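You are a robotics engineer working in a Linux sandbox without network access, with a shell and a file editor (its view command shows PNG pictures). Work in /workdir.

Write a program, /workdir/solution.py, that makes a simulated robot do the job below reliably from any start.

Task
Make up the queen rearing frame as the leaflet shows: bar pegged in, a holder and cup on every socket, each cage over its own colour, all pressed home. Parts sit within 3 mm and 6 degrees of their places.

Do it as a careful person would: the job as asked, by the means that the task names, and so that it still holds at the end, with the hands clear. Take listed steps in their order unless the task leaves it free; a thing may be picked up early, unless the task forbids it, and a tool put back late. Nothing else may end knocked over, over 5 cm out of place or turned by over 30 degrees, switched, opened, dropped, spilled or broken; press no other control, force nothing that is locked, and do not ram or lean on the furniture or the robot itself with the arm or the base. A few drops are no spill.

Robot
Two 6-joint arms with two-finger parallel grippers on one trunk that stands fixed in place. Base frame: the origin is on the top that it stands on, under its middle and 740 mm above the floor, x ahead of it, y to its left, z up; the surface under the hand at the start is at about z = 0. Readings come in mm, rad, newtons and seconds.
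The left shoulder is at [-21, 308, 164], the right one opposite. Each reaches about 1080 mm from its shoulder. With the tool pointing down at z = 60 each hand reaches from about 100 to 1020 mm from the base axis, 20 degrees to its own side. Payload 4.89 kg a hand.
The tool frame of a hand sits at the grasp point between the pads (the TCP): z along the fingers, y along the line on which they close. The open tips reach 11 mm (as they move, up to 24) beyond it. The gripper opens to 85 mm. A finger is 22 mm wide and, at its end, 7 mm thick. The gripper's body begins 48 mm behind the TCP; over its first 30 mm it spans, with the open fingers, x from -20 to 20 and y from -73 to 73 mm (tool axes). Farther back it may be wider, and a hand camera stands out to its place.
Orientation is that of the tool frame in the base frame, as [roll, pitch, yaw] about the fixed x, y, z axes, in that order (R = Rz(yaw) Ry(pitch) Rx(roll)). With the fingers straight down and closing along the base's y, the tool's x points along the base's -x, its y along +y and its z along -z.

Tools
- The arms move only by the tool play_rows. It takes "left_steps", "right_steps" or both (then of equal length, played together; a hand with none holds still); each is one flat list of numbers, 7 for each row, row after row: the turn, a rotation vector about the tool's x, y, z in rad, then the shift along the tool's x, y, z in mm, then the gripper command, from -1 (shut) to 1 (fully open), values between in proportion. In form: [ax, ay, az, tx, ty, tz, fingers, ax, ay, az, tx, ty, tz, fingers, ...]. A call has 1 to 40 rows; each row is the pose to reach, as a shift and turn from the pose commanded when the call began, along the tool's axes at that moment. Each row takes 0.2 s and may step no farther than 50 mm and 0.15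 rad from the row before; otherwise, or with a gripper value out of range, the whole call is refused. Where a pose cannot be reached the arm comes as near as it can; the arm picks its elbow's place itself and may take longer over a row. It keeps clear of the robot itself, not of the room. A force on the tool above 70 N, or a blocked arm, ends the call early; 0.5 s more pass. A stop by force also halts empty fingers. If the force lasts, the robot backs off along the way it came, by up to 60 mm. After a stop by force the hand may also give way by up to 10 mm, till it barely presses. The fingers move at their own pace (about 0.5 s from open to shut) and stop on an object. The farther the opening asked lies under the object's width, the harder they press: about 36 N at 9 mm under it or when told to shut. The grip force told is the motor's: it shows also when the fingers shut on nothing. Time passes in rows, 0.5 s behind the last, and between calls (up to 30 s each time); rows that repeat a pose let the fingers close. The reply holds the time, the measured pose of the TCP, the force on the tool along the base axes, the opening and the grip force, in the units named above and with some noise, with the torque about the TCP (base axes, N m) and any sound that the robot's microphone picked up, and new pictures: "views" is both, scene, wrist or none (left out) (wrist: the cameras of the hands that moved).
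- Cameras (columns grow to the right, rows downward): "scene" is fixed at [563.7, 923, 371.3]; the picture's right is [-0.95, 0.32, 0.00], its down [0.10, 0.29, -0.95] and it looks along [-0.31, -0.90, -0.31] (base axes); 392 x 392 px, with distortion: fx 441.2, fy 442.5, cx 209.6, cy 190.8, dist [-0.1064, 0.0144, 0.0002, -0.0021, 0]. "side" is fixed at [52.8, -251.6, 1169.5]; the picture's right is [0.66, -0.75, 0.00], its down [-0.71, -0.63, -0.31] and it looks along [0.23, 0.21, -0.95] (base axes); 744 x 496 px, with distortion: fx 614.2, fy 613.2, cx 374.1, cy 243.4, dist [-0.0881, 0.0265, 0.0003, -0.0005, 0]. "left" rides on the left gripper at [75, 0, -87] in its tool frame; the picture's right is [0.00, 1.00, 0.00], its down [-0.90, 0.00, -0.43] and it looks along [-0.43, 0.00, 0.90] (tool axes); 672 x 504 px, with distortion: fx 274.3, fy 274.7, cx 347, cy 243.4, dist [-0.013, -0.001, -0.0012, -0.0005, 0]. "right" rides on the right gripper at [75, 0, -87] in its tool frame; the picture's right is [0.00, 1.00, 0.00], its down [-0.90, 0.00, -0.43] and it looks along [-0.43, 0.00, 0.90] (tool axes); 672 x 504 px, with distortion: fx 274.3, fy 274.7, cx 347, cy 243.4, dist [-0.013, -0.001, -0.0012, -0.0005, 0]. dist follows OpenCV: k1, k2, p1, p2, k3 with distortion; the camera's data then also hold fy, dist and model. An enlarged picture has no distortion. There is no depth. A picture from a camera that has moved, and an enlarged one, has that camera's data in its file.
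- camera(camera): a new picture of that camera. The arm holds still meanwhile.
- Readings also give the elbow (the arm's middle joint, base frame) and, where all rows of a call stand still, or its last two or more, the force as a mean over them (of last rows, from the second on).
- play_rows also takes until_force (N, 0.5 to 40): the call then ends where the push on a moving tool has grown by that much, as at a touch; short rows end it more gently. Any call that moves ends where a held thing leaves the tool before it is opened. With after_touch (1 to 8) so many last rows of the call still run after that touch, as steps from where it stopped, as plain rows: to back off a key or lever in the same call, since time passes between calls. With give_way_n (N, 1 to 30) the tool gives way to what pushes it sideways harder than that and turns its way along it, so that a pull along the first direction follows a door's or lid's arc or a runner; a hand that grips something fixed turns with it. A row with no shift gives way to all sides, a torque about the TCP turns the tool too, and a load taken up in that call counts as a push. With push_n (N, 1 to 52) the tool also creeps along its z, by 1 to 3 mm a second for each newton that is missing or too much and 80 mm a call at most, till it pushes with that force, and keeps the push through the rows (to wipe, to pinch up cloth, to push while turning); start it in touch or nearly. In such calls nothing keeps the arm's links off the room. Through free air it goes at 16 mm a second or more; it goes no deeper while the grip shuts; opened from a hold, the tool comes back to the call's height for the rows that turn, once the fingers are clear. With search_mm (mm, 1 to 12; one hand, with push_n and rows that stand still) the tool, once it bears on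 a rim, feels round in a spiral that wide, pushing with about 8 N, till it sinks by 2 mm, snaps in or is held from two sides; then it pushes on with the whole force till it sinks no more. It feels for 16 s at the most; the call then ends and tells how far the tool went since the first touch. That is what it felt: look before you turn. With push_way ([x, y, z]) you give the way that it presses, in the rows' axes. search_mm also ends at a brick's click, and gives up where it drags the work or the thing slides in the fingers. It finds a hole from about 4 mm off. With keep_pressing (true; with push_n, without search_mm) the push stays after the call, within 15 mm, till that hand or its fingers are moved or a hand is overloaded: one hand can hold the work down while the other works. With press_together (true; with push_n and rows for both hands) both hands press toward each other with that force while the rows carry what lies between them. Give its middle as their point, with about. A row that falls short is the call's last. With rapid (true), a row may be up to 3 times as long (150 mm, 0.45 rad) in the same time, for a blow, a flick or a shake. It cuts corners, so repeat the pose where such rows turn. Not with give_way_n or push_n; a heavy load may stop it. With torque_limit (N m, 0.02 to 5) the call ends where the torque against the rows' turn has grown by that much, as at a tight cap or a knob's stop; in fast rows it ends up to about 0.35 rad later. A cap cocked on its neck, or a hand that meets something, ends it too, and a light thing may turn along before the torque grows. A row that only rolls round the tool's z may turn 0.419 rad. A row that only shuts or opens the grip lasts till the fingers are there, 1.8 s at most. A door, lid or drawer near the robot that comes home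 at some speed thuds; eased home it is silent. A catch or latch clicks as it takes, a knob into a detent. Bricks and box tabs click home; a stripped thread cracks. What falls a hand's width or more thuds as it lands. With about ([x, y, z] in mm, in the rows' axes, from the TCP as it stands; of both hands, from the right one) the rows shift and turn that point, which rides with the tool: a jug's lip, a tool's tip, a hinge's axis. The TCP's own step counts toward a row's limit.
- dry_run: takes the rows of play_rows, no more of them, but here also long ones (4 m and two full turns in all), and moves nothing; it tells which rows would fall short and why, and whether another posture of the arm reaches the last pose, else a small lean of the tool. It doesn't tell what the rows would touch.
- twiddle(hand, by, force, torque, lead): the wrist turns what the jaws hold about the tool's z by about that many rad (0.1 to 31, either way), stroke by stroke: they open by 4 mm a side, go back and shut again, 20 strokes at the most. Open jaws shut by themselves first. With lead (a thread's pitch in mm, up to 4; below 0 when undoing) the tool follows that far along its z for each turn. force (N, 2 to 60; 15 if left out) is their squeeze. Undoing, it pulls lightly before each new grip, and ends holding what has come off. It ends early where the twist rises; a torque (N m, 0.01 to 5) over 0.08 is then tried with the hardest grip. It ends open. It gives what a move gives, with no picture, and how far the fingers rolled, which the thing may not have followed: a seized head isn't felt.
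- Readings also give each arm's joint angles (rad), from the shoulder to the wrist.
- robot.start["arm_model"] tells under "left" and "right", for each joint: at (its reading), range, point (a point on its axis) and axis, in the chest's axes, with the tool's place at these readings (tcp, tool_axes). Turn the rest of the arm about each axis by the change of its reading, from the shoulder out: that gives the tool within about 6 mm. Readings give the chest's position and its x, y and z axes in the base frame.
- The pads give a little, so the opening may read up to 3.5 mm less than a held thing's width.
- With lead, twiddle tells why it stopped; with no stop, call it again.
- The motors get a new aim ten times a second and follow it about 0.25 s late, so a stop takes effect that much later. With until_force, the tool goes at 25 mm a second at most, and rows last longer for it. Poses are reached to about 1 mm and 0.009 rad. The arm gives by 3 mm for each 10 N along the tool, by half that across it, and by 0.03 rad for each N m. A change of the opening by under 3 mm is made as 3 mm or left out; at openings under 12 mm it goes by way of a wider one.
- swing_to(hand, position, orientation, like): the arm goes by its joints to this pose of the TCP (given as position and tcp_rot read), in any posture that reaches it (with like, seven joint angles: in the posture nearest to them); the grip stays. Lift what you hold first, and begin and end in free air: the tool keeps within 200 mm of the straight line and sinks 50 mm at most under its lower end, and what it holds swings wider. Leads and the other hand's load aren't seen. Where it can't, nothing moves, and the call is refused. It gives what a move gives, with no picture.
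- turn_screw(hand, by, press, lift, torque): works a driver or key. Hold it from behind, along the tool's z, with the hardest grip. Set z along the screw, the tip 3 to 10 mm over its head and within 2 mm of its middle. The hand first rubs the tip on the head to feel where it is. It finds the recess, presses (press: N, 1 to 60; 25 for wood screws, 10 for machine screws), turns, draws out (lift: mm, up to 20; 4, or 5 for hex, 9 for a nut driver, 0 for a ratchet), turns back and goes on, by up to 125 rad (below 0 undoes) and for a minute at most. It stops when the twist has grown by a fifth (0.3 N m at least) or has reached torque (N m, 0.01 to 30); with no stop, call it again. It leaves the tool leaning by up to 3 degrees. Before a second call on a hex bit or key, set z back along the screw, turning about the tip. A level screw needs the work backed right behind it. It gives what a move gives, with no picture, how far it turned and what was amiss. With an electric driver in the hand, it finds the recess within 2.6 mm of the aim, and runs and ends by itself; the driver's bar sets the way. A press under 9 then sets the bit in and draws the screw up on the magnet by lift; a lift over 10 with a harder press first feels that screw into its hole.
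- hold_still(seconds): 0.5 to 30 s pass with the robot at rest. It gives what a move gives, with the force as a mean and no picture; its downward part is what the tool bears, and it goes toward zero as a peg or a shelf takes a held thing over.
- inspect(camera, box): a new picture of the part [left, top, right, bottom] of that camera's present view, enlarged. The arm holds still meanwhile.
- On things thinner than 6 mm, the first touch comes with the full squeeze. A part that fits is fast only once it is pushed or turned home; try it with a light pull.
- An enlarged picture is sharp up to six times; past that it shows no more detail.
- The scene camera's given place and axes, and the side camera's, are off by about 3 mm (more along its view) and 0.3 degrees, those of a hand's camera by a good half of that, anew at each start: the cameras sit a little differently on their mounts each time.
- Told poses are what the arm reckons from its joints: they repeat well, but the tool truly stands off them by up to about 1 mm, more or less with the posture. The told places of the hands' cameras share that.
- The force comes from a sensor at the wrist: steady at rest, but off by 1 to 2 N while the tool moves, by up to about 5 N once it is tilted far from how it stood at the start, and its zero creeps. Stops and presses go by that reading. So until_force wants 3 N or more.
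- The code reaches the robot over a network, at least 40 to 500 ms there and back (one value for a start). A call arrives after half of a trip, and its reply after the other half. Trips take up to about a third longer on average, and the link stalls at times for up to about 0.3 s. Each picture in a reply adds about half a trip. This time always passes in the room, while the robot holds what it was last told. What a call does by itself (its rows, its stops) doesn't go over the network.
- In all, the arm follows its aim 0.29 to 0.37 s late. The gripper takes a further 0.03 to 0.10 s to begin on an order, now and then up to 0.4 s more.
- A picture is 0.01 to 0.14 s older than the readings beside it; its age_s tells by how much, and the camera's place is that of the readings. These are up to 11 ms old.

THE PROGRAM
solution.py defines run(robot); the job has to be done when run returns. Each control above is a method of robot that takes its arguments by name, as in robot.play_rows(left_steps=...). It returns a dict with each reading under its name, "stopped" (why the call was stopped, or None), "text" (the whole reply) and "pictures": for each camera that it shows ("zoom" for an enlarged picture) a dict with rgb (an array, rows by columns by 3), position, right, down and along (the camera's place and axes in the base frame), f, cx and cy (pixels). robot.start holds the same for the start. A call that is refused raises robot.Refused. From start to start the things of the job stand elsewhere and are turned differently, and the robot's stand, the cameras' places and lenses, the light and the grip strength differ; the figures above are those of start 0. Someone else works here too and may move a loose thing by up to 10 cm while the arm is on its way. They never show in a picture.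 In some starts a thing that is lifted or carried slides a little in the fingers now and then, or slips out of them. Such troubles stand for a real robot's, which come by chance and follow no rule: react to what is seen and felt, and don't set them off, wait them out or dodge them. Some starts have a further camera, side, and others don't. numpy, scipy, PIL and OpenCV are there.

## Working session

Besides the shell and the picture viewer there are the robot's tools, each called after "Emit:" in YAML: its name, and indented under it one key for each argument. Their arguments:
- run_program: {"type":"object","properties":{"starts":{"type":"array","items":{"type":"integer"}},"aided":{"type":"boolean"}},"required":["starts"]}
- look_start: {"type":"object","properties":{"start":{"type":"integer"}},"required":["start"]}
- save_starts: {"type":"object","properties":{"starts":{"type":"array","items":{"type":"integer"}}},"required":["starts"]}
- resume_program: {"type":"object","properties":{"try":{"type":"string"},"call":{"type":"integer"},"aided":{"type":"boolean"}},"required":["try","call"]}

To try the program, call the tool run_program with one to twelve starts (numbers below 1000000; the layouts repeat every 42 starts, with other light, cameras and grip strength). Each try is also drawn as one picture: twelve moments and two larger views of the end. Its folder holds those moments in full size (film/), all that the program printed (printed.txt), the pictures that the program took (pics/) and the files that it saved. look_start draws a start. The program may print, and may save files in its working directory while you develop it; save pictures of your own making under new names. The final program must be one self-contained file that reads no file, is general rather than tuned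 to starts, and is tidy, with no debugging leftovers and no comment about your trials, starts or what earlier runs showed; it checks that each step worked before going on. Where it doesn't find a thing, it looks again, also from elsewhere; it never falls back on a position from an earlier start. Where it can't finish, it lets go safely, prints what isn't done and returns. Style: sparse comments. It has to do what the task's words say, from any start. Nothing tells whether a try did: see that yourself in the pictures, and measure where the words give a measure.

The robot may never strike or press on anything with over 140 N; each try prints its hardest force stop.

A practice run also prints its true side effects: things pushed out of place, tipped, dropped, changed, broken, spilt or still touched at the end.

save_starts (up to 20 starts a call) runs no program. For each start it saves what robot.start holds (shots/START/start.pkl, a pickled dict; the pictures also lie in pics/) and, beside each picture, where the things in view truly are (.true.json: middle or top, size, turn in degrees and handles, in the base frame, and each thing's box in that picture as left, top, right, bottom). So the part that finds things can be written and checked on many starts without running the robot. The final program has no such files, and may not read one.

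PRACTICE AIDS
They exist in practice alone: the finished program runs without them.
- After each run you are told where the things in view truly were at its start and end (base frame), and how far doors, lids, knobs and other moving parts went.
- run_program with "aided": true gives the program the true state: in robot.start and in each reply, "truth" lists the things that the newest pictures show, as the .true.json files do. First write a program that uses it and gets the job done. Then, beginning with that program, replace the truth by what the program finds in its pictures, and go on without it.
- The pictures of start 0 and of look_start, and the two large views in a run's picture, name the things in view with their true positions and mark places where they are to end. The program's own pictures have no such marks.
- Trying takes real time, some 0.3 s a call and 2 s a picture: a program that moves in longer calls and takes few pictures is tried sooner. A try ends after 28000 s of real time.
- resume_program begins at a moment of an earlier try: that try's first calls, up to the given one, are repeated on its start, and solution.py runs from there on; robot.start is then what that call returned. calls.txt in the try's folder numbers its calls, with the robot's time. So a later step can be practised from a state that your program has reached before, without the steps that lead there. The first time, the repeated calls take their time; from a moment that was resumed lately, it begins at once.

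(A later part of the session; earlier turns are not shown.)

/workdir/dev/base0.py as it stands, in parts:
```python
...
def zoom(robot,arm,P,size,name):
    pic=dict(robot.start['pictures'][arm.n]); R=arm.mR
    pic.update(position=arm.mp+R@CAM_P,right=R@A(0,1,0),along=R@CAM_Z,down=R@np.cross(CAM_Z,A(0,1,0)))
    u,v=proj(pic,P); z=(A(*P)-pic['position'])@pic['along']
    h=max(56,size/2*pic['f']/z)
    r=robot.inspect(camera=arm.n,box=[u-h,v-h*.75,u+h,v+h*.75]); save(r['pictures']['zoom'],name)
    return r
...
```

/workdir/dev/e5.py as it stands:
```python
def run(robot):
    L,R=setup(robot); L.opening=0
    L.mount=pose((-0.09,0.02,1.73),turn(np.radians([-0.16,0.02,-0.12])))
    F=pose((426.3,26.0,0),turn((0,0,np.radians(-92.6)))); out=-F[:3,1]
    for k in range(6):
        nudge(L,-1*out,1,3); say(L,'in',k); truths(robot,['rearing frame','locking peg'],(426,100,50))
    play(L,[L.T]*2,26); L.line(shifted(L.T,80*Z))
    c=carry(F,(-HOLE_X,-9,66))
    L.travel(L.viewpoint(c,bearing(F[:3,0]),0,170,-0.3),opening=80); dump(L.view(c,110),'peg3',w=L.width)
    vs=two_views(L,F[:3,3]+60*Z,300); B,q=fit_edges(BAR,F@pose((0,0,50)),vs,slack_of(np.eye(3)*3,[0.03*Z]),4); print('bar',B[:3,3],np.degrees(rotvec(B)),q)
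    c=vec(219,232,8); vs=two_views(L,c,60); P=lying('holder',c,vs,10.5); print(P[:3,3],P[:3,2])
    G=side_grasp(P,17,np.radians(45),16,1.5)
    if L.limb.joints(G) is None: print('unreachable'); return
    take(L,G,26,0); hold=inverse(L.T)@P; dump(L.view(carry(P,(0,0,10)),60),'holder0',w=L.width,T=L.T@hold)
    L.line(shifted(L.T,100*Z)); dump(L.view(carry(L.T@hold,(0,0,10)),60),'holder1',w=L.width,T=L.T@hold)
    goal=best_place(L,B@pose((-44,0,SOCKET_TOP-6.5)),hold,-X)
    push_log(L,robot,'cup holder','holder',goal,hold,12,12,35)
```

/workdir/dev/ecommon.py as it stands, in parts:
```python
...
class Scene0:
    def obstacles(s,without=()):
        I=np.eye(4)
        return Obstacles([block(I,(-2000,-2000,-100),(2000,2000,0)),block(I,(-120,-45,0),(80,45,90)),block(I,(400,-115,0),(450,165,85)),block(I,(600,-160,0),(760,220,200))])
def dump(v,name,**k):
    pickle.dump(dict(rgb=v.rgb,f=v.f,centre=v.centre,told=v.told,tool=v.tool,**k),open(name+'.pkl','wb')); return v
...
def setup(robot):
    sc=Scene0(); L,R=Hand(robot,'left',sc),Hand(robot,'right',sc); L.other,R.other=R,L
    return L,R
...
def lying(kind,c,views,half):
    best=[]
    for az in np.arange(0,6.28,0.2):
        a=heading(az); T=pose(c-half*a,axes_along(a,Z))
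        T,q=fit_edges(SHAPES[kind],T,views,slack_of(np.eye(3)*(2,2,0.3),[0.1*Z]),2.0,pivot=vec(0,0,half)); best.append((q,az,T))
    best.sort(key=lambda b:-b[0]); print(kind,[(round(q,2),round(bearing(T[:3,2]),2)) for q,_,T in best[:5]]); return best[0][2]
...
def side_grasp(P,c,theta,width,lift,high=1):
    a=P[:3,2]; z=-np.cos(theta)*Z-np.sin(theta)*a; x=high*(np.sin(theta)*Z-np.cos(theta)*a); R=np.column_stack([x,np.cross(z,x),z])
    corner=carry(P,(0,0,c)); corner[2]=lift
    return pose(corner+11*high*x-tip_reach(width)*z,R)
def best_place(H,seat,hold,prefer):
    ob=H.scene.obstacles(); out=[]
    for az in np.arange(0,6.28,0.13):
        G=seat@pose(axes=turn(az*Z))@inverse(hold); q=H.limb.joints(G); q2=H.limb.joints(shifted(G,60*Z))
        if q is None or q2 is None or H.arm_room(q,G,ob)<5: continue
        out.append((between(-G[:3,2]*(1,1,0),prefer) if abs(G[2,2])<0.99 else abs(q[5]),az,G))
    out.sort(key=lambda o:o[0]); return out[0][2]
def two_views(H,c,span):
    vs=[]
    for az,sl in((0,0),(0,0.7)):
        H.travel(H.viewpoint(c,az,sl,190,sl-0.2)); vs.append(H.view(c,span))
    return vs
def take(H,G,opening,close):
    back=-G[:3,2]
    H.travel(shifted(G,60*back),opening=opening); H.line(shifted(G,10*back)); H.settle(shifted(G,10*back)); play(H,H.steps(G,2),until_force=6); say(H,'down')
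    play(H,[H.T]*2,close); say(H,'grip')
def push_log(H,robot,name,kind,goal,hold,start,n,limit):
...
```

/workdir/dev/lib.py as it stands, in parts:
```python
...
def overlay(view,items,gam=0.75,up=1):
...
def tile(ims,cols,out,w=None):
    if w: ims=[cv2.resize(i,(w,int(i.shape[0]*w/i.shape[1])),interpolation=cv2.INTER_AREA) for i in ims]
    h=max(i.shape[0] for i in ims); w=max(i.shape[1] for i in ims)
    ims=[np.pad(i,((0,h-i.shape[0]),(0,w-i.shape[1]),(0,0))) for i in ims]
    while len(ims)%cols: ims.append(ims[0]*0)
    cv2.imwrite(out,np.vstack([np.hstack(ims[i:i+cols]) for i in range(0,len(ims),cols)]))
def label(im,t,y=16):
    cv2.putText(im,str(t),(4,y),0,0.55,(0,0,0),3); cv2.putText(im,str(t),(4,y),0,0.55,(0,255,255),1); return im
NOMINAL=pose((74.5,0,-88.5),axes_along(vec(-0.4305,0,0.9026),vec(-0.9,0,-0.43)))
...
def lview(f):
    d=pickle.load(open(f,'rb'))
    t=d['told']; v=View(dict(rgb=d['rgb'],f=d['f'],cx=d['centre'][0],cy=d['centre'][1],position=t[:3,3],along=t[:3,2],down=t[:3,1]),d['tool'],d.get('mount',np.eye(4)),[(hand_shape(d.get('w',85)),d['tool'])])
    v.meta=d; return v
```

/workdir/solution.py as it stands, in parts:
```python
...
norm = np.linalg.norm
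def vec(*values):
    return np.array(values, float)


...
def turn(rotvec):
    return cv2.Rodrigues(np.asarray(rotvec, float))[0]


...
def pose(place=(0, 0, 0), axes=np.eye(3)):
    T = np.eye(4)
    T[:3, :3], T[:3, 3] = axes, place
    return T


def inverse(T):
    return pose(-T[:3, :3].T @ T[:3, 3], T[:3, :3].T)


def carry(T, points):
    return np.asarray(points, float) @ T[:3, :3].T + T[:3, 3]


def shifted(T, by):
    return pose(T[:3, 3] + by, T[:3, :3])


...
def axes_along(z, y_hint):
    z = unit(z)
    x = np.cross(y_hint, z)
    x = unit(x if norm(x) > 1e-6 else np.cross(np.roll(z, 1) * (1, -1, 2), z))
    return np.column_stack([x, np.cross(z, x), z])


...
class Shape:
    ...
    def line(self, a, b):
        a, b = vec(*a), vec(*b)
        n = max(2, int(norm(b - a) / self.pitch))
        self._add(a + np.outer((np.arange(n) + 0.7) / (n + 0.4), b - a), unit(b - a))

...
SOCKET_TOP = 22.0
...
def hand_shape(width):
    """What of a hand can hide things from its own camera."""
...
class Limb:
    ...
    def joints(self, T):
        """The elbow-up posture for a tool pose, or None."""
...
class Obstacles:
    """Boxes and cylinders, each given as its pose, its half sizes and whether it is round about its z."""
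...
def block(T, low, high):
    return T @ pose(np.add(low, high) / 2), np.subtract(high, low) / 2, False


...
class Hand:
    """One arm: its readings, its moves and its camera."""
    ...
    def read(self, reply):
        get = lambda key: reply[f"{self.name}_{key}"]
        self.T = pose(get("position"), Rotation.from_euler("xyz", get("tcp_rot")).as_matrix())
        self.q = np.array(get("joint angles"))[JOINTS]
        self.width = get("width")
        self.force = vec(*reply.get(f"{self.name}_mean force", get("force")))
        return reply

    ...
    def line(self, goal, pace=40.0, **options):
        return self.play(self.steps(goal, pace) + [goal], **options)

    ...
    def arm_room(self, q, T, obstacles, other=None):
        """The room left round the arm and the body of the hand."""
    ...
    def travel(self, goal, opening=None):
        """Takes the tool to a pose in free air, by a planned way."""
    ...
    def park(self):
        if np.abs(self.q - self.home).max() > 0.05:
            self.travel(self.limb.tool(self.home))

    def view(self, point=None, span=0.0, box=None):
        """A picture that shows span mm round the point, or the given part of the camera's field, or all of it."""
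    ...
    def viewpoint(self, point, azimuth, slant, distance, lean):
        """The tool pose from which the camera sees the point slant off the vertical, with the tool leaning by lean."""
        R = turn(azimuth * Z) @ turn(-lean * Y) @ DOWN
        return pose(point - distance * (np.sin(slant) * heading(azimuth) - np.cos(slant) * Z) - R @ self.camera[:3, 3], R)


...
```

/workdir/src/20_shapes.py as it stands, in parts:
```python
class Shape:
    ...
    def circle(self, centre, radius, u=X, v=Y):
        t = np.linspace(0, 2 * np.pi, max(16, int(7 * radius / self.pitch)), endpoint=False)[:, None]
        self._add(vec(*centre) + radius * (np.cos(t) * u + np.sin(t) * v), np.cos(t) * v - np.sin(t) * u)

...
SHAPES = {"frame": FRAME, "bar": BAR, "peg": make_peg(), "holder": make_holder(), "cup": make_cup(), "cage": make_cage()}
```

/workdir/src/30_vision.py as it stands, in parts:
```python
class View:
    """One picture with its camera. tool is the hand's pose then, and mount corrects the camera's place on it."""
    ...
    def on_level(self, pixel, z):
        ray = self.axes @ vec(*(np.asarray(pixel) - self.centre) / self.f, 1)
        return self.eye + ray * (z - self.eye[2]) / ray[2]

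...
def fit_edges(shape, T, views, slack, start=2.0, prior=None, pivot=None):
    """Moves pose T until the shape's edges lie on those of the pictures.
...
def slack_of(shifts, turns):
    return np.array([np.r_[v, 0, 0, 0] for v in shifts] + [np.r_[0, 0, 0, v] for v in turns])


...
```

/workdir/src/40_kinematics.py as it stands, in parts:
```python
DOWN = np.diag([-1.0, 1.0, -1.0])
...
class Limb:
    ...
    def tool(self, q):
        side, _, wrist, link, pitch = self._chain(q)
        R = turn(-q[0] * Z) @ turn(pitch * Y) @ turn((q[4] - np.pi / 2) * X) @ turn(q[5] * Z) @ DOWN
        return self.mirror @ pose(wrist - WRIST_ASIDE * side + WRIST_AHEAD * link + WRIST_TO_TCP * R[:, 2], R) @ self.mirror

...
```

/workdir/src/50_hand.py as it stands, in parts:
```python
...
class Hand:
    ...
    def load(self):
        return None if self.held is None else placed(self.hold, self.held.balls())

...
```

```bash
cd /workdir && python -c "
import sys; sys.path.insert(0,'dev')
from lib import *
tile([overlay(lview('runs/013_start0/peg3.pkl'),[])],1,'tmp/a.png',672)
"; tail -8 runs/013_start0/calls.txt
python - <<'EOF'
s=open('dev/ecommon.py').read()
s=s.replace("""    for az,sl in((0,0),(0,0.7)):
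        H.travel(H.viewpoint(c,az,sl,190,sl-0.2)); vs.append(H.view(c,span))""","""    for sl in(0,0.7):
        for az in sorted(np.arange(-3.1,3.1,0.3),key=abs):
            V=H.viewpoint(c,az,sl,190,sl-0.2); q=H.limb.joints(V)
            if q is not None and H.arm_room(q,V,H.scene.obstacles())>15: break
        H.travel(V); vs.append(H.view(c,span))""")
open('dev/ecommon.py','w').write(s)
s=open('dev/e5.py').read()
a=s.index("    for k in range(6)"); b=s.index("    vs=two_views(L,F")
s=s[:a]+s[b:]
s=s.replace("L.opening=0","L.opening=60").replace("F@pose((0,0,50)),vs","F@pose((0,1.3,50)),vs")
open('dev/e5.py','w').write(s)
EOF
cat src/*.py dev/ecommon.py dev/e5.py > solution.py
```

```text
79 117.1 s play_rows
80 117.3 s inspect
81 121.2 s play_rows
82 121.5 s inspect
83 123.9 s play_rows
84 124.1 s inspect
85 127.1 s play_rows
86 127.3 s inspect
```

View /workdir/tmp/a.png

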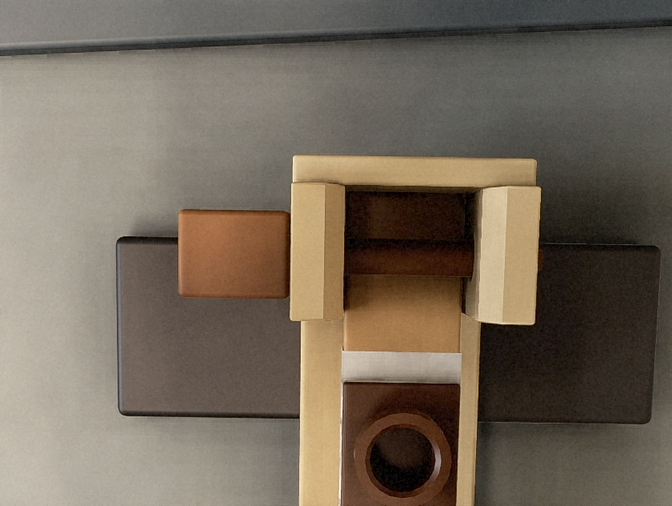

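Emit:
resume_program:
  try: "013_start0"
  call: 80
  aided: true

```text
start 0: the program ran to its end; ended at 184 s after 42 calls; force stops 0; side effects: none; picture: runs/014_start0/film.png
truly, at the start (base frame, mm): rearing frame middle [426.0, 26.0, 41.0], turned -93.0 degrees; cell bar middle [465.0, 335.0, 19.0], turned -90.0 degrees; locking peg middle [359.0, 218.0, 15.0], turned -66.0 degrees; locking peg middle [363.0, 399.0, 15.0], turned 93.0 degrees; cell cup middle [363.0, -285.0, 17.0], turned 75.0 degrees; cell cup middle [495.0, -372.0, 17.0], turned -14.0 degrees; cell cup middle [418.0, -333.0, 17.0], turned 64.0 degrees; cell cup middle [397.0, -287.0, 17.0], turned 36.0 degrees; cell cup middle [339.0, -169.0, 17.0], turned -104.0 degrees; cup holder middle [298.0, 412.0, 16.0], turned 66.0 degrees; queen cage middle [498.0, -259.0, 20.0], turned -166.0 degrees; cup holder middle [178.0, 407.0, 8.0], turned -113.0 degrees; queen cage middle [222.0, -428.0, 11.0], turned -124.0 degrees; cup holder middle [293.0, 257.0, 16.0], turned 12.0 degrees; queen cage middle [501.0, -167.0, 20.0], turned -99.0 degrees; cup holder middle [219.0, 232.0, 8.0], turned -172.0 degrees
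truly, at the end (base frame, mm): rearing frame middle [428.0, 26.0, 41.0], turned -93.0 degrees; cell bar middle [429.0, 26.0, 61.0], turned -93.0 degrees; locking peg middle [428.0, 148.0, 66.0], turned -94.0 degrees; locking peg middle [363.0, 399.0, 15.0], turned 93.0 degrees; cell cup middle [363.0, -285.0, 17.0], turned 75.0 degrees; cell cup middle [495.0, -372.0, 17.0], turned -14.0 degrees; cell cup middle [418.0, -333.0, 17.0], turned 64.0 degrees; cell cup middle [397.0, -287.0, 17.0], turned 36.0 degrees; cell cup middle [339.0, -169.0, 17.0], turned -104.0 degrees; cup holder middle [298.0, 412.0, 16.0], turned -10.0 degrees; queen cage middle [498.0, -259.0, 20.0], turned -166.0 degrees; cup holder middle [178.0, 407.0, 8.0], turned -113.0 degrees; queen cage middle [222.0, -428.0, 11.0], turned -124.0 degrees; cup holder middle [293.0, 257.0, 16.0], turned -94.0 degrees; queen cage middle [501.0, -167.0, 20.0], turned -99.0 degrees; cup holder middle [220.0, 235.0, 8.0], turned -169.0 degrees
bar [427.72  26.33  49.77] [ -0.    -0.   -93.41] 0.5345477509100042
holder [(np.float64(0.72), np.float64(-1.43)), (np.float64(0.72), np.float64(-1.43)), (np.float64(0.72), np.float64(-1.43)), (np.float64(0.47), np.float64(-1.36)), (np.float64(0.33), np.float64(1.72))]
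[217.85 241.87   7.78] [ 0.14 -0.99  0.  ]
   >> {'stopped': "stopped in row 4 (left hand): the force on the tool changed by as much as was asked; the commanded pose now lies on the row's line, as far along as the tool got", 'stopped in row 4 (left hand)': "the force on the tool changed by as much as was asked; the commanded pose now lies on the row's line, as far along as the tool got"}
down p [222.2 210.1  32.5] f [-0.5  1.5  0.5] w 26.2
grip p [222.4 209.6  33. ] f [-1.22  0.21  2.39] w 0.0
hover p [405.4  69.3 110. ] f [-0.2 -0.3 -0.3] w 0.0
[405.14  68.95  97.86]
  cmd 10 d [0.16 0.55 9.94] f [-0.5   0.04 -0.1 ] w 0.0
  cmd 8 d [0.26 0.55 7.84] f [-0.32 -0.04 -0.2 ] w 0.0
  cmd 6 d [0.16 0.45 5.84] f [-0.46  0.32 -0.26] w 0.0
  cmd 4 d [0.36 0.45 3.74] f [-0.58 -0.34 -0.37] w 0.0
  cmd 2 d [0.46 0.35 1.94] f [-0.87 -0.35 -0.21] w 0.0
  cmd 0 d [ 0.36  0.25 -0.16] f [-0.75 -0.11 -0.47] w 0.0
  cmd -2 d [ 0.36  0.45 -2.06] f [-0.8  -0.22 -0.01] w 0.0
  cmd -4 d [ 0.46  0.35 -4.36] f [ 0.09 -0.31 -0.21] w 0.0
  cmd -6 d [ 0.36  0.15 -5.86] f [-0.24  0.   -0.18] w 0.0
  cmd -8 d [-0.54  0.65 -8.06] f [-0.01  0.48 -0.24] w 0.0
  cmd -10 d [-0.44  0.65 -9.96] f [-0.09 -0.02  0.28] w 0.0
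  cmd -12 d [ -0.74   0.65 -11.16] f [-1.1  -0.07  2.6 ] w 0.0
  truth [('frame', 428.0, 26.0, 41.0, -93.0, 0)]
eased p [404.6  69.4  86.9] f [-2.35  0.97  1.07] w 0.0
  truth [('frame', 428.0, 26.0, 41.0, -93.0, 0)]
```

```bash
cd /workdir && python -c "
import sys; sys.path.insert(0,'dev')
from lib import *
ims=[]
for n in ['holder0','holder1','holder_hover','holder_in']:
    v=lview(f'runs/014_start0/{n}.pkl'); ims.append(label(overlay(v,[(SHAPES['holder'],v.meta['T'])] if 'T' in v.meta else []),n))
import glob
for f in sorted(glob.glob('runs/014_start0/pics/*zoom.png'))[:4]: ims.append(cv2.imread(f))
tile(ims,4,'tmp/a.png',400)
"; ls runs/014_start0/pics; head -30 runs/014_start0/calls.txt | tail -3;  sed -n 80,100p runs/014_start0/calls.txt
```

```text
104_zoom.json
104_zoom.png
105_left.json
105_left.png
106_right.json
106_right.png
108_zoom.json
108_zoom.png
111_zoom.json
111_zoom.png
113_zoom.json
113_zoom.png
115_zoom.json
115_zoom.png
124_zoom.json
124_zoom.png
127_zoom.json
127_zoom.png
133_zoom.json
133_zoom.png
148_side.json
148_side.png
149_zoom.json
149_zoom.png
154_side.json
154_side.png
28 50.3 s play_rows
29 50.5 s inspect
30 52.6 s play_rows
80 117.3 s inspect
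81 117.8 s camera
82 118.1 s camera
83 121.8 s play_rows
84 122.0 s inspect
85 124.5 s play_rows
86 124.7 s inspect
87 128.2 s play_rows
88 128.4 s inspect
89 131.0 s play_rows
90 131.3 s inspect
91 137.0 s play_rows
92 138.5 s play_rows
93 139.8 s play_rows
94 141.1 s play_rows
95 142.7 s play_rows
96 144.2 s play_rows
97 144.4 s inspect
98 146.2 s play_rows
99 146.4 s inspect
100 151.2 s play_rows
```

View /workdir/tmp/a.png

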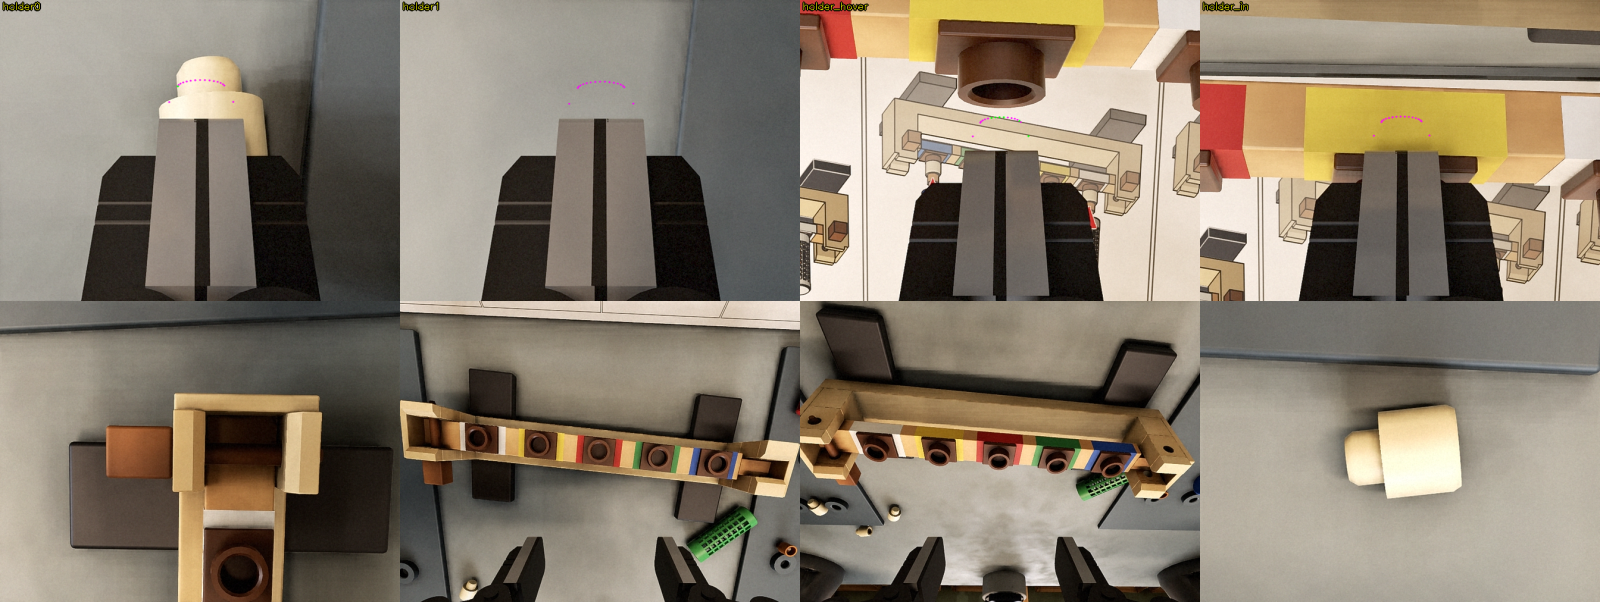

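```bash
cd /workdir && cat > dev/e5.py <<'EOF'
def run(robot):
    L,R=setup(robot)
    L.mount=pose((-0.09,0.02,1.73),turn(np.radians([-0.16,0.02,-0.12])))
    B=pose((427.7,26.3,50),turn((0,0,np.radians(-93.4)))); P=pose((217.85,241.87,7.9),axes_along(vec(0.14,-0.99,0),Z))
    G=side_grasp(P,17,np.radians(45),16,1.5)
    take(L,G,20,0); hold=inverse(L.T)@P; dump(L.view(carry(P,(0,0,10)),60),'holder0',w=L.width,T=L.T@hold)
    if L.width<10: return
    L.line(shifted(L.T,100*Z)); dump(L.view(carry(L.T@hold,(0,0,10)),60),'holder1',w=L.width,T=L.T@hold)
    goal=best_place(L,B@pose((-44,0,SOCKET_TOP-6.5)),hold,-X)
    push_log(L,robot,'cup holder','holder',goal,hold,12,14,35)
    L.travel(L.viewpoint(carry(B,(-44,0,30)),0,1.2,160,0.9),opening=70); dump(L.view(carry(B,(-44,0,30)),70),'holder_done',w=L.width)
EOF
cat src/*.py dev/ecommon.py dev/e5.py > solution.py
```

```text
(no output)
```

Emit:
resume_program:
  try: "014_start0"
  call: 90
  aided: true

```text
start 0: the program ran to its end; ended at 144 s after 9 calls; force stops 0; side effects: none; picture: runs/015_start0/film.png
truly, at the start (base frame, mm): rearing frame middle [426.0, 26.0, 41.0], turned -93.0 degrees; cell bar middle [465.0, 335.0, 19.0], turned -90.0 degrees; locking peg middle [359.0, 218.0, 15.0], turned -66.0 degrees; locking peg middle [363.0, 399.0, 15.0], turned 93.0 degrees; cell cup middle [363.0, -285.0, 17.0], turned 75.0 degrees; cell cup middle [495.0, -372.0, 17.0], turned -14.0 degrees; cell cup middle [418.0, -333.0, 17.0], turned 64.0 degrees; cell cup middle [397.0, -287.0, 17.0], turned 36.0 degrees; cell cup middle [339.0, -169.0, 17.0], turned -104.0 degrees; cup holder middle [298.0, 412.0, 16.0], turned 66.0 degrees; queen cage middle [498.0, -259.0,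 20.0], turned -166.0 degrees; cup holder middle [178.0, 407.0, 8.0], turned -113.0 degrees; queen cage middle [222.0, -428.0, 11.0], turned -124.0 degrees; cup holder middle [293.0, 257.0, 16.0], turned 12.0 degrees; queen cage middle [501.0, -167.0, 20.0], turned -99.0 degrees; cup holder middle [219.0, 232.0, 8.0], turned -172.0 degrees
truly, at the end (base frame, mm): rearing frame middle [428.0, 26.0, 41.0], turned -93.0 degrees; cell bar middle [427.0, 27.0, 61.0], turned -94.0 degrees; locking peg middle [428.0, 148.0, 66.0], turned -93.0 degrees; locking peg middle [363.0, 399.0, 15.0], turned 93.0 degrees; cell cup middle [363.0, -285.0, 17.0], turned 75.0 degrees; cell cup middle [495.0, -372.0, 17.0], turned -14.0 degrees; cell cup middle [418.0, -333.0, 17.0], turned 64.0 degrees; cell cup middle [397.0, -287.0, 17.0], turned 36.0 degrees; cell cup middle [339.0, -169.0, 17.0], turned -104.0 degrees; cup holder middle [298.0, 412.0, 16.0], turned -15.0 degrees; queen cage middle [498.0, -259.0, 20.0], turned -166.0 degrees; cup holder middle [178.0, 407.0, 8.0], turned -113.0 degrees; queen cage middle [222.0, -428.0, 11.0], turned -124.0 degrees; cup holder middle [293.0, 257.0, 16.0], turned 133.0 degrees; queen cage middle [501.0, -167.0, 20.0], turned -99.0 degrees; cup holder middle [218.0, 240.0, 8.0], turned 165.0 degrees
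   >> {'stopped': "stopped in row 3 (left hand): the force on the tool changed by as much as was asked; the commanded pose now lies on the row's line, as far along as the tool got", 'stopped in row 3 (left hand)': "the force on the tool changed by as much as was asked; the commanded pose now lies on the row's line, as far along as the tool got"}
down p [222.6 210.1  32.7] f [-0.3  1.3  0.6] w 20.3
grip p [222.6 210.   32.7] f [-0.18  0.55  0.51] w 0.0
```

```bash
cd /workdir && cat > dev/e5.py <<'EOF'
def run(robot):
    L,R=setup(robot)
    L.mount=pose((-0.09,0.02,1.73),turn(np.radians([-0.16,0.02,-0.12])))
    B=pose((427.7,26.3,50),turn((0,0,np.radians(-93.4))))
    t=robot.camera(camera='left')['truth']; t=t['things'] if isinstance(t,dict) else t
    c=min([vec(*x['centre']) for x in t if x['name']=='cup holder'],key=lambda c:c[1]); print(c)
    vs=two_views(L,c,60); P=lying('holder',c,vs,10.5); print(P[:3,3],P[:3,2])
    G=side_grasp(P,17,np.radians(45),16,1.5)
    take(L,G,24,0); hold=inverse(L.T)@P; dump(L.view(carry(P,(0,0,10)),60),'holder0',w=L.width,T=L.T@hold)
    if L.width<10: return
    L.line(shifted(L.T,100*Z)); dump(L.view(carry(L.T@hold,(0,0,10)),60),'holder1',w=L.width,T=L.T@hold)
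    goal=best_place(L,B@pose((-44,0,SOCKET_TOP-6.5)),hold,-X)
    push_log(L,robot,'cup holder','holder',goal,hold,12,14,35)
    L.travel(L.viewpoint(carry(B,(-44,0,30)),0,1.2,160,0.9),opening=70); dump(L.view(carry(B,(-44,0,30)),70),'holder_done',w=L.width)
EOF
cat src/*.py dev/ecommon.py dev/e5.py > solution.py
```

```text
(no output)
```

Emit:
resume_program:
  try: "014_start0"
  call: 90
  aided: true

```text
start 0: the program ran to its end; ended at 151 s after 14 calls; force stops 0; side effects: queen holder4 is still touched; picture: runs/016_start0/film.png
truly, at the start (base frame, mm): rearing frame middle [426.0, 26.0, 41.0], turned -93.0 degrees; cell bar middle [465.0, 335.0, 19.0], turned -90.0 degrees; locking peg middle [359.0, 218.0, 15.0], turned -66.0 degrees; locking peg middle [363.0, 399.0, 15.0], turned 93.0 degrees; cell cup middle [363.0, -285.0, 17.0], turned 75.0 degrees; cell cup middle [495.0, -372.0, 17.0], turned -14.0 degrees; cell cup middle [418.0, -333.0, 17.0], turned 64.0 degrees; cell cup middle [397.0, -287.0, 17.0], turned 36.0 degrees; cell cup middle [339.0, -169.0, 17.0], turned -104.0 degrees; cup holder middle [298.0, 412.0, 16.0], turned 66.0 degrees; queen cage middle [498.0, -259.0, 20.0], turned -166.0 degrees; cup holder middle [178.0, 407.0, 8.0], turned -113.0 degrees; queen cage middle [222.0, -428.0, 11.0], turned -124.0 degrees; cup holder middle [293.0, 257.0, 16.0], turned 12.0 degrees; queen cage middle [501.0, -167.0, 20.0], turned -99.0 degrees; cup holder middle [219.0, 232.0, 8.0], turned -172.0 degrees
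truly, at the end (base frame, mm): rearing frame middle [428.0, 26.0, 41.0], turned -93.0 degrees; cell bar middle [427.0, 27.0, 61.0], turned -94.0 degrees; locking peg middle [428.0, 148.0, 66.0], turned -93.0 degrees; locking peg middle [363.0, 399.0, 15.0], turned 93.0 degrees; cell cup middle [363.0, -285.0, 17.0], turned 75.0 degrees; cell cup middle [495.0, -372.0, 17.0], turned -14.0 degrees; cell cup middle [418.0, -333.0, 17.0], turned 64.0 degrees; cell cup middle [397.0, -287.0, 17.0], turned 36.0 degrees; cell cup middle [339.0, -169.0, 17.0], turned -104.0 degrees; cup holder middle [298.0, 412.0, 16.0], turned -11.0 degrees; queen cage middle [498.0, -259.0, 20.0], turned -166.0 degrees; cup holder middle [178.0, 407.0, 8.0], turned -113.0 degrees; queen cage middle [222.0, -428.0, 11.0], turned -124.0 degrees; cup holder middle [293.0, 257.0, 16.0], turned -108.0 degrees; queen cage middle [501.0, -167.0, 20.0], turned -99.0 degrees; cup holder middle [222.0, 234.0, 8.0], turned -174.0 degrees
[219. 232.   8.]
holder [(np.float64(0.73), np.float64(-1.43)), (np.float64(0.73), np.float64(-1.43)), (np.float64(0.73), np.float64(-1.43)), (np.float64(0.45), np.float64(-1.35)), (np.float64(0.32), np.float64(1.71))]
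[217.84 241.86   7.61] [ 0.14 -0.99  0.  ]
   >> {'stopped': "stopped in row 4 (left hand): the force on the tool changed by as much as was asked; the commanded pose now lies on the row's line, as far along as the tool got", 'stopped in row 4 (left hand)': "the force on the tool changed by as much as was asked; the commanded pose now lies on the row's line, as far along as the tool got"}
down p [222.3 210.7  32.6] f [-0.6  1.   0.6] w 24.5
grip p [222.9 209.5  34.2] f [-0.09 -0.35  5.22] w 0.0
```

```bash
cd /workdir && cat >> dev/lib.py <<'EOF'
def jview(f):
    d=json.load(open(f[:-4]+'.json')); d['rgb']=cv2.imread(f)[:,:,::-1].copy(); v=View(d); v.tool=v.told@inverse(NOMINAL); return v
EOF
python -c "
import sys; sys.path.insert(0,'dev')
from lib import *
v=jview('runs/014_start0/pics/111_zoom.png')
for p in [(109,388),(158,356),(30,347)]: print(v.on_level(p,8))
"
sed -i "s/    t=robot.camera(camera='left').*/    c=vec(0,0,8)/; /c=min(\[vec/d" dev/e5.py
```

```text
[219.35 228.19   8.  ]
[271.75 166.93   8.  ]
[281.36 264.81   8.  ]
```

```bash
cd /workdir && sed -i "s/c=vec(0,0,8)/c=vec(272,170,8)/" dev/e5.py && python - <<'EOF'
s=open('dev/e5.py').read()
s=s.replace("vs=two_views(L,c,60); P=","""vs=two_views(L,c,60); dump(vs[0],'h0'); dump(vs[1],'h1')
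    m=cv2.GaussianBlur(vs[0].rgb.astype('f4'),(0,0),2); m=m[...,0]-m[...,2]; yy,xx=np.nonzero(m>0.5*(m.max()+np.median(m))); c=vs[0].on_level((xx.mean(),yy.mean()),8); print(c)
    P=""")
open('dev/e5.py','w').write(s)
EOF
cat src/*.py dev/ecommon.py dev/e5.py > solution.py
```

```text
(no output)
```

Emit:
resume_program:
  try: "014_start0"
  call: 90
  aided: true

```text
start 0: the program crashed; ended at 138 s after 6 calls; force stops 0; side effects: none; picture: runs/017_start0/film.png
truly, at the start (base frame, mm): rearing frame middle [426.0, 26.0, 41.0], turned -93.0 degrees; cell bar middle [465.0, 335.0, 19.0], turned -90.0 degrees; locking peg middle [359.0, 218.0, 15.0], turned -66.0 degrees; locking peg middle [363.0, 399.0, 15.0], turned 93.0 degrees; cell cup middle [363.0, -285.0, 17.0], turned 75.0 degrees; cell cup middle [495.0, -372.0, 17.0], turned -14.0 degrees; cell cup middle [418.0, -333.0, 17.0], turned 64.0 degrees; cell cup middle [397.0, -287.0, 17.0], turned 36.0 degrees; cell cup middle [339.0, -169.0, 17.0], turned -104.0 degrees; cup holder middle [298.0, 412.0, 16.0], turned 66.0 degrees; queen cage middle [498.0, -259.0, 20.0], turned -166.0 degrees; cup holder middle [178.0, 407.0, 8.0], turned -113.0 degrees; queen cage middle [222.0, -428.0, 11.0], turned -124.0 degrees; cup holder middle [293.0, 257.0, 16.0], turned 12.0 degrees; queen cage middle [501.0, -167.0, 20.0], turned -99.0 degrees; cup holder middle [219.0, 232.0, 8.0], turned -172.0 degrees
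truly, at the end (base frame, mm): rearing frame middle [428.0, 26.0, 41.0], turned -93.0 degrees; cell bar middle [427.0, 27.0, 61.0], turned -94.0 degrees; locking peg middle [428.0, 148.0, 66.0], turned -93.0 degrees; locking peg middle [363.0, 399.0, 15.0], turned 93.0 degrees; cell cup middle [363.0, -285.0, 17.0], turned 75.0 degrees; cell cup middle [495.0, -372.0, 17.0], turned -14.0 degrees; cell cup middle [418.0, -333.0, 17.0], turned 64.0 degrees; cell cup middle [397.0, -287.0, 17.0], turned 36.0 degrees; cell cup middle [339.0, -169.0, 17.0], turned -104.0 degrees; cup holder middle [298.0, 412.0, 16.0], turned -15.0 degrees; queen cage middle [498.0, -259.0, 20.0], turned -166.0 degrees; cup holder middle [178.0, 407.0, 8.0], turned -113.0 degrees; queen cage middle [222.0, -428.0, 11.0], turned -124.0 degrees; cup holder middle [293.0, 257.0, 16.0], turned -176.0 degrees; queen cage middle [501.0, -167.0, 20.0], turned -99.0 degrees; cup holder middle [219.0, 232.0, 8.0], turned -172.0 degrees
[272.33 169.81   8.  ]
holder [(np.float64(0.26), np.float64(2.62)), (np.float64(0.24), np.float64(2.96)), (np.float64(0.23), np.float64(2.27)), (np.float64(0.21), np.float64(-1.4)), (np.float64(0.21), np.float64(-1.56))]
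[280.18 164.3    8.02] [-0.87  0.5   0.  ]
Traceback (most recent call last):
  File "solution.py", line 799, in run
    take(L,G,24,0); hold=inverse(L.T)@P; dump(L.view(carry(P,(0,0,10)),60),'holder0',w=L.width,T=L.T@hold)
    ~~~~^^^^^^^^^^
  File "solution.py", line 778, in take
    H.travel(shifted(G,60*back),opening=opening); H.line(shifted(G,10*back)); H.settle(shifted(G,10*back)); play(H,H.steps(G,2),until_force=6); say(H,'down')
    ~~~~~~~~^^^^^^^^^^^^^^^^^^^^^^^^^^^^^^^^^^^^
  File "solution.py", line 676, in travel
    raise Setback(f"out of the {self.name} arm's reach")
<run_path>.Setback: out of the left arm's reach
```

```bash
cd /workdir && python -c "
import sys; sys.path.insert(0,'dev')
from lib import *
vs=[lview(f'runs/017_start0/{n}.pkl') for n in ['h0','h1']]
for T in [pose((272.3,169.8,0)),pose((272.3,169.8,21),DOWN)]:
    T,q=fit_edges(SHAPES['holder'],T,vs,slack_of(np.eye(3)*(3,3,0.5),[]),3); print(T[:3,3],q)
tile([overlay(v,[]) for v in vs],2,'tmp/a.png',500)
"
```

```text
[271.7  169.48  -0.19] 0.17727898227975158
[271.76 169.28  21.21] 0.14290356759875156
```

View /workdir/tmp/a.png

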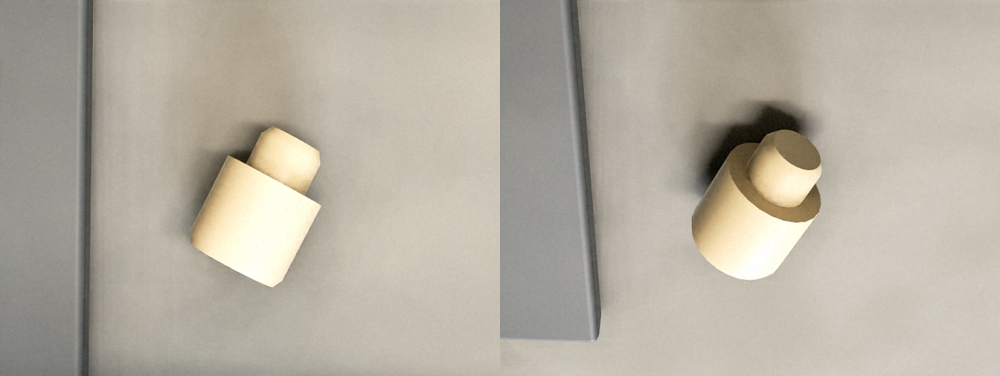

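```bash
cd /workdir && cat dev/e2.py
python -c "
import sys; sys.path.insert(0,'dev')
from lib import *
fs=sorted(glob.glob('runs/009_start33/s*_raw.pkl'))
tile([label(overlay(lview(f),[]),f[-11:]+str(lview(f).tool[:3,3].round())) for f in fs],4,'tmp/a.png',448)
P=[]
for s in range(44):
    for f in glob.glob(f'shots/{s}/pics/*.true.json'):
        P+=[(s,t['name'],*t['centre']) for t in json.load(open(f))['things']]
P=set(P)
im=np.full((1400,900,3),255,'u1')
col={'rearing frame':(0,0,0),'cell bar':(0,128,128),'locking peg':(255,0,255),'cup holder':(255,0,0),'cell cup':(0,128,255),'queen cage':(0,160,0)}
for s,n,x,y,z in P: cv2.circle(im,(int(x)+100,int(700-y)),4,col[n],-1)
for x in range(-100,800,100): cv2.line(im,(x+100,0),(x+100,1400),(200,200,200)); cv2.putText(im,str(x),(x+102,715),0,0.6,(0,0,0))
for y in range(-700,700,100): cv2.line(im,(0,700-y),(900,700-y),(200,200,200)); cv2.putText(im,str(y),(0,700-y),0,0.6,(0,0,0))
cv2.imwrite('tmp/b.png',cv2.resize(np.rot90(im),None,fx=0.7,fy=0.7,interpolation=cv2.INTER_AREA))
"
```

```text
import pickle,time
class Scene0:
    def obstacles(s,without=()):
        I=np.eye(4)
        return Obstacles([block(I,(-2000,-2000,-100),(2000,2000,0)),block(I,(-120,-45,0),(80,45,90)),block(I,(100,-300,0),(560,330,90)),block(I,(560,-300,0),(760,350,200))])
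def dump(v,name,**k):
    pickle.dump(dict(rgb=v.rgb,f=v.f,centre=v.centre,told=v.told,tool=v.tool,**k),open(name+'.pkl','wb'))
def run(robot):
    t0=time.time()
    sc=Scene0(); L,R=Hand(robot,'left',sc),Hand(robot,'right',sc); L.other,R.other=R,L
    R.park(); L.park()
    n=0
    for H in (L,R):
        s=H.side
        spots=[(480,520,0,0),(480,250,0,0),(480,-20 if s>0 else 20,0,0),(330,90,0,-0.45),(400,300,0,-0.45),(380,560,0,-0.45)]
        for x,y,yaw,lean in spots:
            T=pose((x,y*s,300),turn(yaw*s*Z)@turn(-lean*Y)@DOWN)
            try: H.travel(T)
            except Setback as e: print(H.name,x,y,e); continue
            dump(H.view(),'s%02d_raw'%n,w=H.width,hand=H.name,q=(L.q,R.q)); dump(H.view(box=(147,0,547,300)),'s%02d_z'%n,w=H.width,hand=H.name,q=(L.q,R.q)); n+=1
        H.park()
    print(time.time()-t0)
    r=robot.dry_run(**L.rows([pose((250,420,60),DOWN),pose((220,300,30),DOWN)],85)); print(r['text']); print([k for k in r])
```

View /workdir/tmp/a.png

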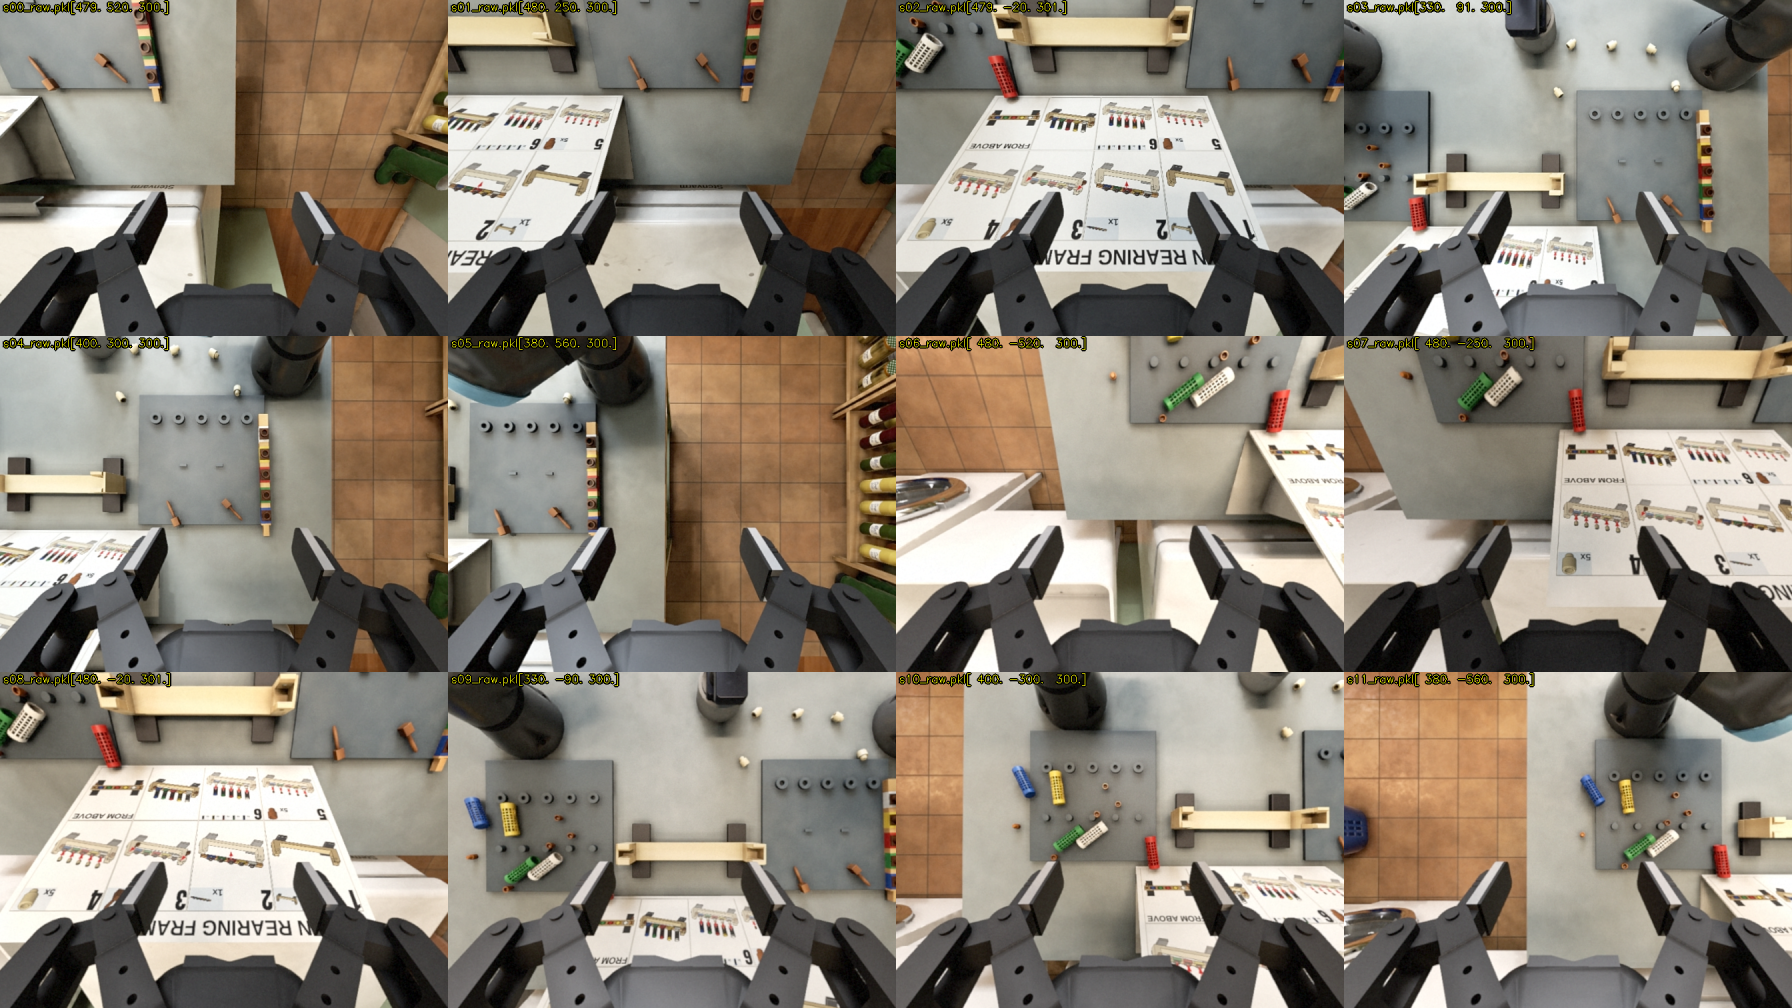

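View /workdir/tmp/b.png

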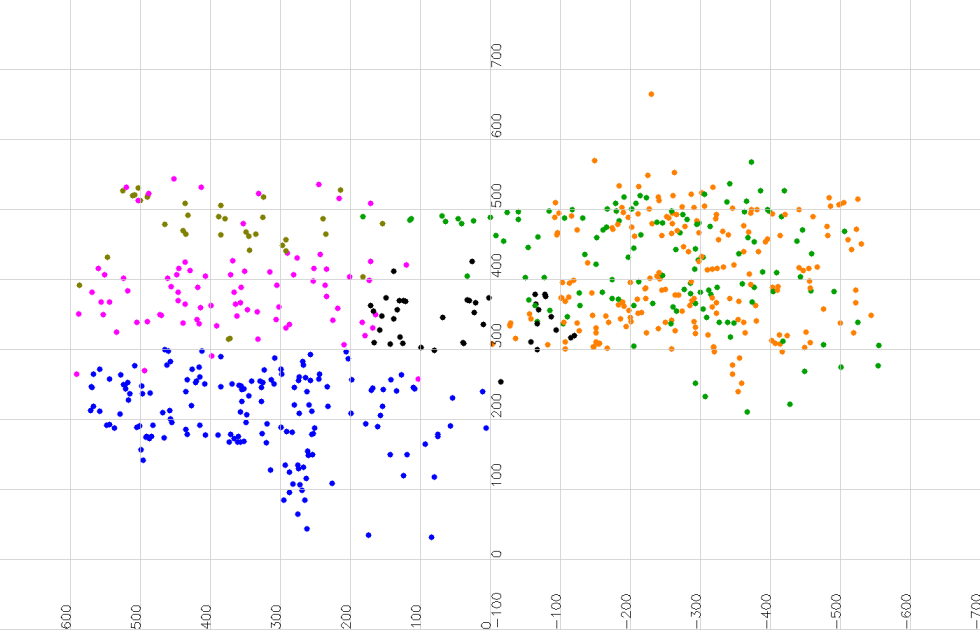

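```bash
cd /workdir && df -h /workdir | tail -1 && du -sh runs shots && cat > dev/rec.py <<'EOF'
import pickle,time
np.set_printoptions(precision=2,suppress=True,linewidth=180)
_view=Hand.view; _log=[]
def _rec(self,*a,**k):
    v=_view(self,*a,**k)
    import sys
    _log.append(dict(told=v.told,f=v.f,centre=v.centre,tool=v.tool,mount=self.mount,w=self.width,hand=self.name,q={self.name:self.q,self.other.name:self.other.q},by=sys._getframe(1).f_code.co_name))
    pickle.dump(_log,open('views.pkl','wb')); v.number=len(_log)-1; return v
Hand.view=_rec
EOF
cat > dev/e6.py <<'EOF'
class Scene0:
    def obstacles(s,without=()):
        I=np.eye(4)
        return Obstacles([block(I,(-2000,-2000,-100),(2000,2000,0)),block(I,(-120,-45,0),(80,45,90)),block(I,(100,-300,0),(560,330,90)),block(I,(540,-300,0),(760,350,240))])
def run(robot):
    sc=Scene0(); L,R=Hand(robot,'left',sc),Hand(robot,'right',sc); L.other,R.other=R,L
    R.park()
    for H in (L,R):
        s=H.side
        for x,y,lean in [(470,60,0),(330,90,-0.45),(400,310,-0.45),(470,310,0),(470,560,0),(400,560,-0.45)]:
            T=pose((x,y*s,310),turn(-lean*Y)@DOWN)
            try: H.travel(T)
            except Setback as e: print(H.name,x,y,e); continue
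            H.view(); H.view(box=(147,0,547,300))
        H.park()
EOF
cat src/*.py dev/rec.py dev/e6.py > solution.py
cat >> dev/lib.py <<'EOF'
def load_views(run,which=None,by=None):
    log=pickle.load(open(f'{run}/views.pkl','rb')); files=sorted(glob.glob(f'{run}/pics/*.json'),key=lambda f:int(os.path.basename(f).split('_')[0]))
    js=[json.load(open(f)) for f in files]; out=[]; k=0
    for i,m in enumerate(log):
        j=k
        while j<len(js) and not (norm(np.subtract(js[j]['position'],m['told'][:3,3]))<0.06 and abs(js[j]['f']-m['f'])<0.06 and abs(js[j]['cx']-m['centre'][0])<0.06): j+=1
        if j==len(js): out.append(None); continue
        k=j+1
        if (which is not None and i not in which) or (by and m['by'] not in by): out.append(None); continue
        d=dict(js[j]); d['rgb']=cv2.imread(files[j][:-5]+'.png')[:,:,::-1].copy()
        v=View(d,m['tool'],m['mount'],[(hand_shape(m['w']),m['tool'])]); v.meta=m; v.number=i; v.file=files[j]; out.append(v)
    return [v for v in out if v is not None]
def truth_of(start):
    th={}
    for f in glob.glob(f'/workdir/shots/{start%42 if start>43 else start}/pics/*.true.json'):
        for t in json.load(open(f))['things']: th[(t['name'],tuple(t['centre']))]=t
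    return list(th.values())
EOF
python - <<'EOF'
import sys; sys.path.insert(0,'dev')
from lib import *
for s in range(42):
    t=truth_of(s)
    if not t: continue
    f=[x for x in t if x['name']=='rearing frame']; b=[x for x in t if x['name']=='cell bar']
    odd=[(x['name'][-3:],x['tilt']) for x in t if (x['name'][-3:] in('der','age') and abs(x['tilt']-90)>4) or (x['name'][-3:] in('cup','peg','bar') and x['tilt']>4)]
    print(s,[int(v) for v in f[0]['centre'][:2]+[f[0]['yaw']]] if f else '',' '.join(f'{a}{b}' for a,b in odd))
EOF
```

```text
/dev/vda        252G  1.9G   80G   3% /
238M	runs
221M	shots
0 [426, 26, -93] 
1 [303, 99, 178] 
2 [309, 125, 41] peg21 der111
3 [365, -65, 158] 
4 [346, 68, 175] 
5 [374, 2, -150] der180
6 [370, 124, -87] 
7 [370, 30, -90] 
8 [254, -15, 11] cup180
9 [336, 10, -17] cup180 der180
10 [328, 158, 178] bar10 cup90
11 [367, 21, -89] age82
12 [369, 121, 176] bar11 cup90 der180
13 [379, -78, -90] 
14 [344, 138, 86] peg18 age99
15 [300, -67, -39] peg15 age80
16 [309, 38, 18] der0 age97
17 [374, 149, -3] 
18 [370, 130, -90] age101
19 [371, 33, -88] peg19 der0
20 [357, 133, -89] 
21 [357, -69, -91] 
22 [347, -87, -178] age83
23 [328, -94, 172] 
24 [376, -79, -90] age105
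25 [317, -115, 163] 
27 [379, -64, -93] 
28 [311, -58, 148] 
29 [320, -120, -90] 
30 [318, 129, 139] 
31 [353, 23, 44] peg90 cup180
32 [348, 155, 161] peg17 age100
33 [337, -67, -90] cup180 der112
34 [370, 130, -90] cup90
35 [308, 143, 161] der180
36 [310, 39, 26] 
37 [412, 138, -91] cup90
38 [355, 167, 9] cup90 der46 age98
39 [363, 171, -178] 
40 [299, 80, -11] 
41 [310, 166, 18] 
```

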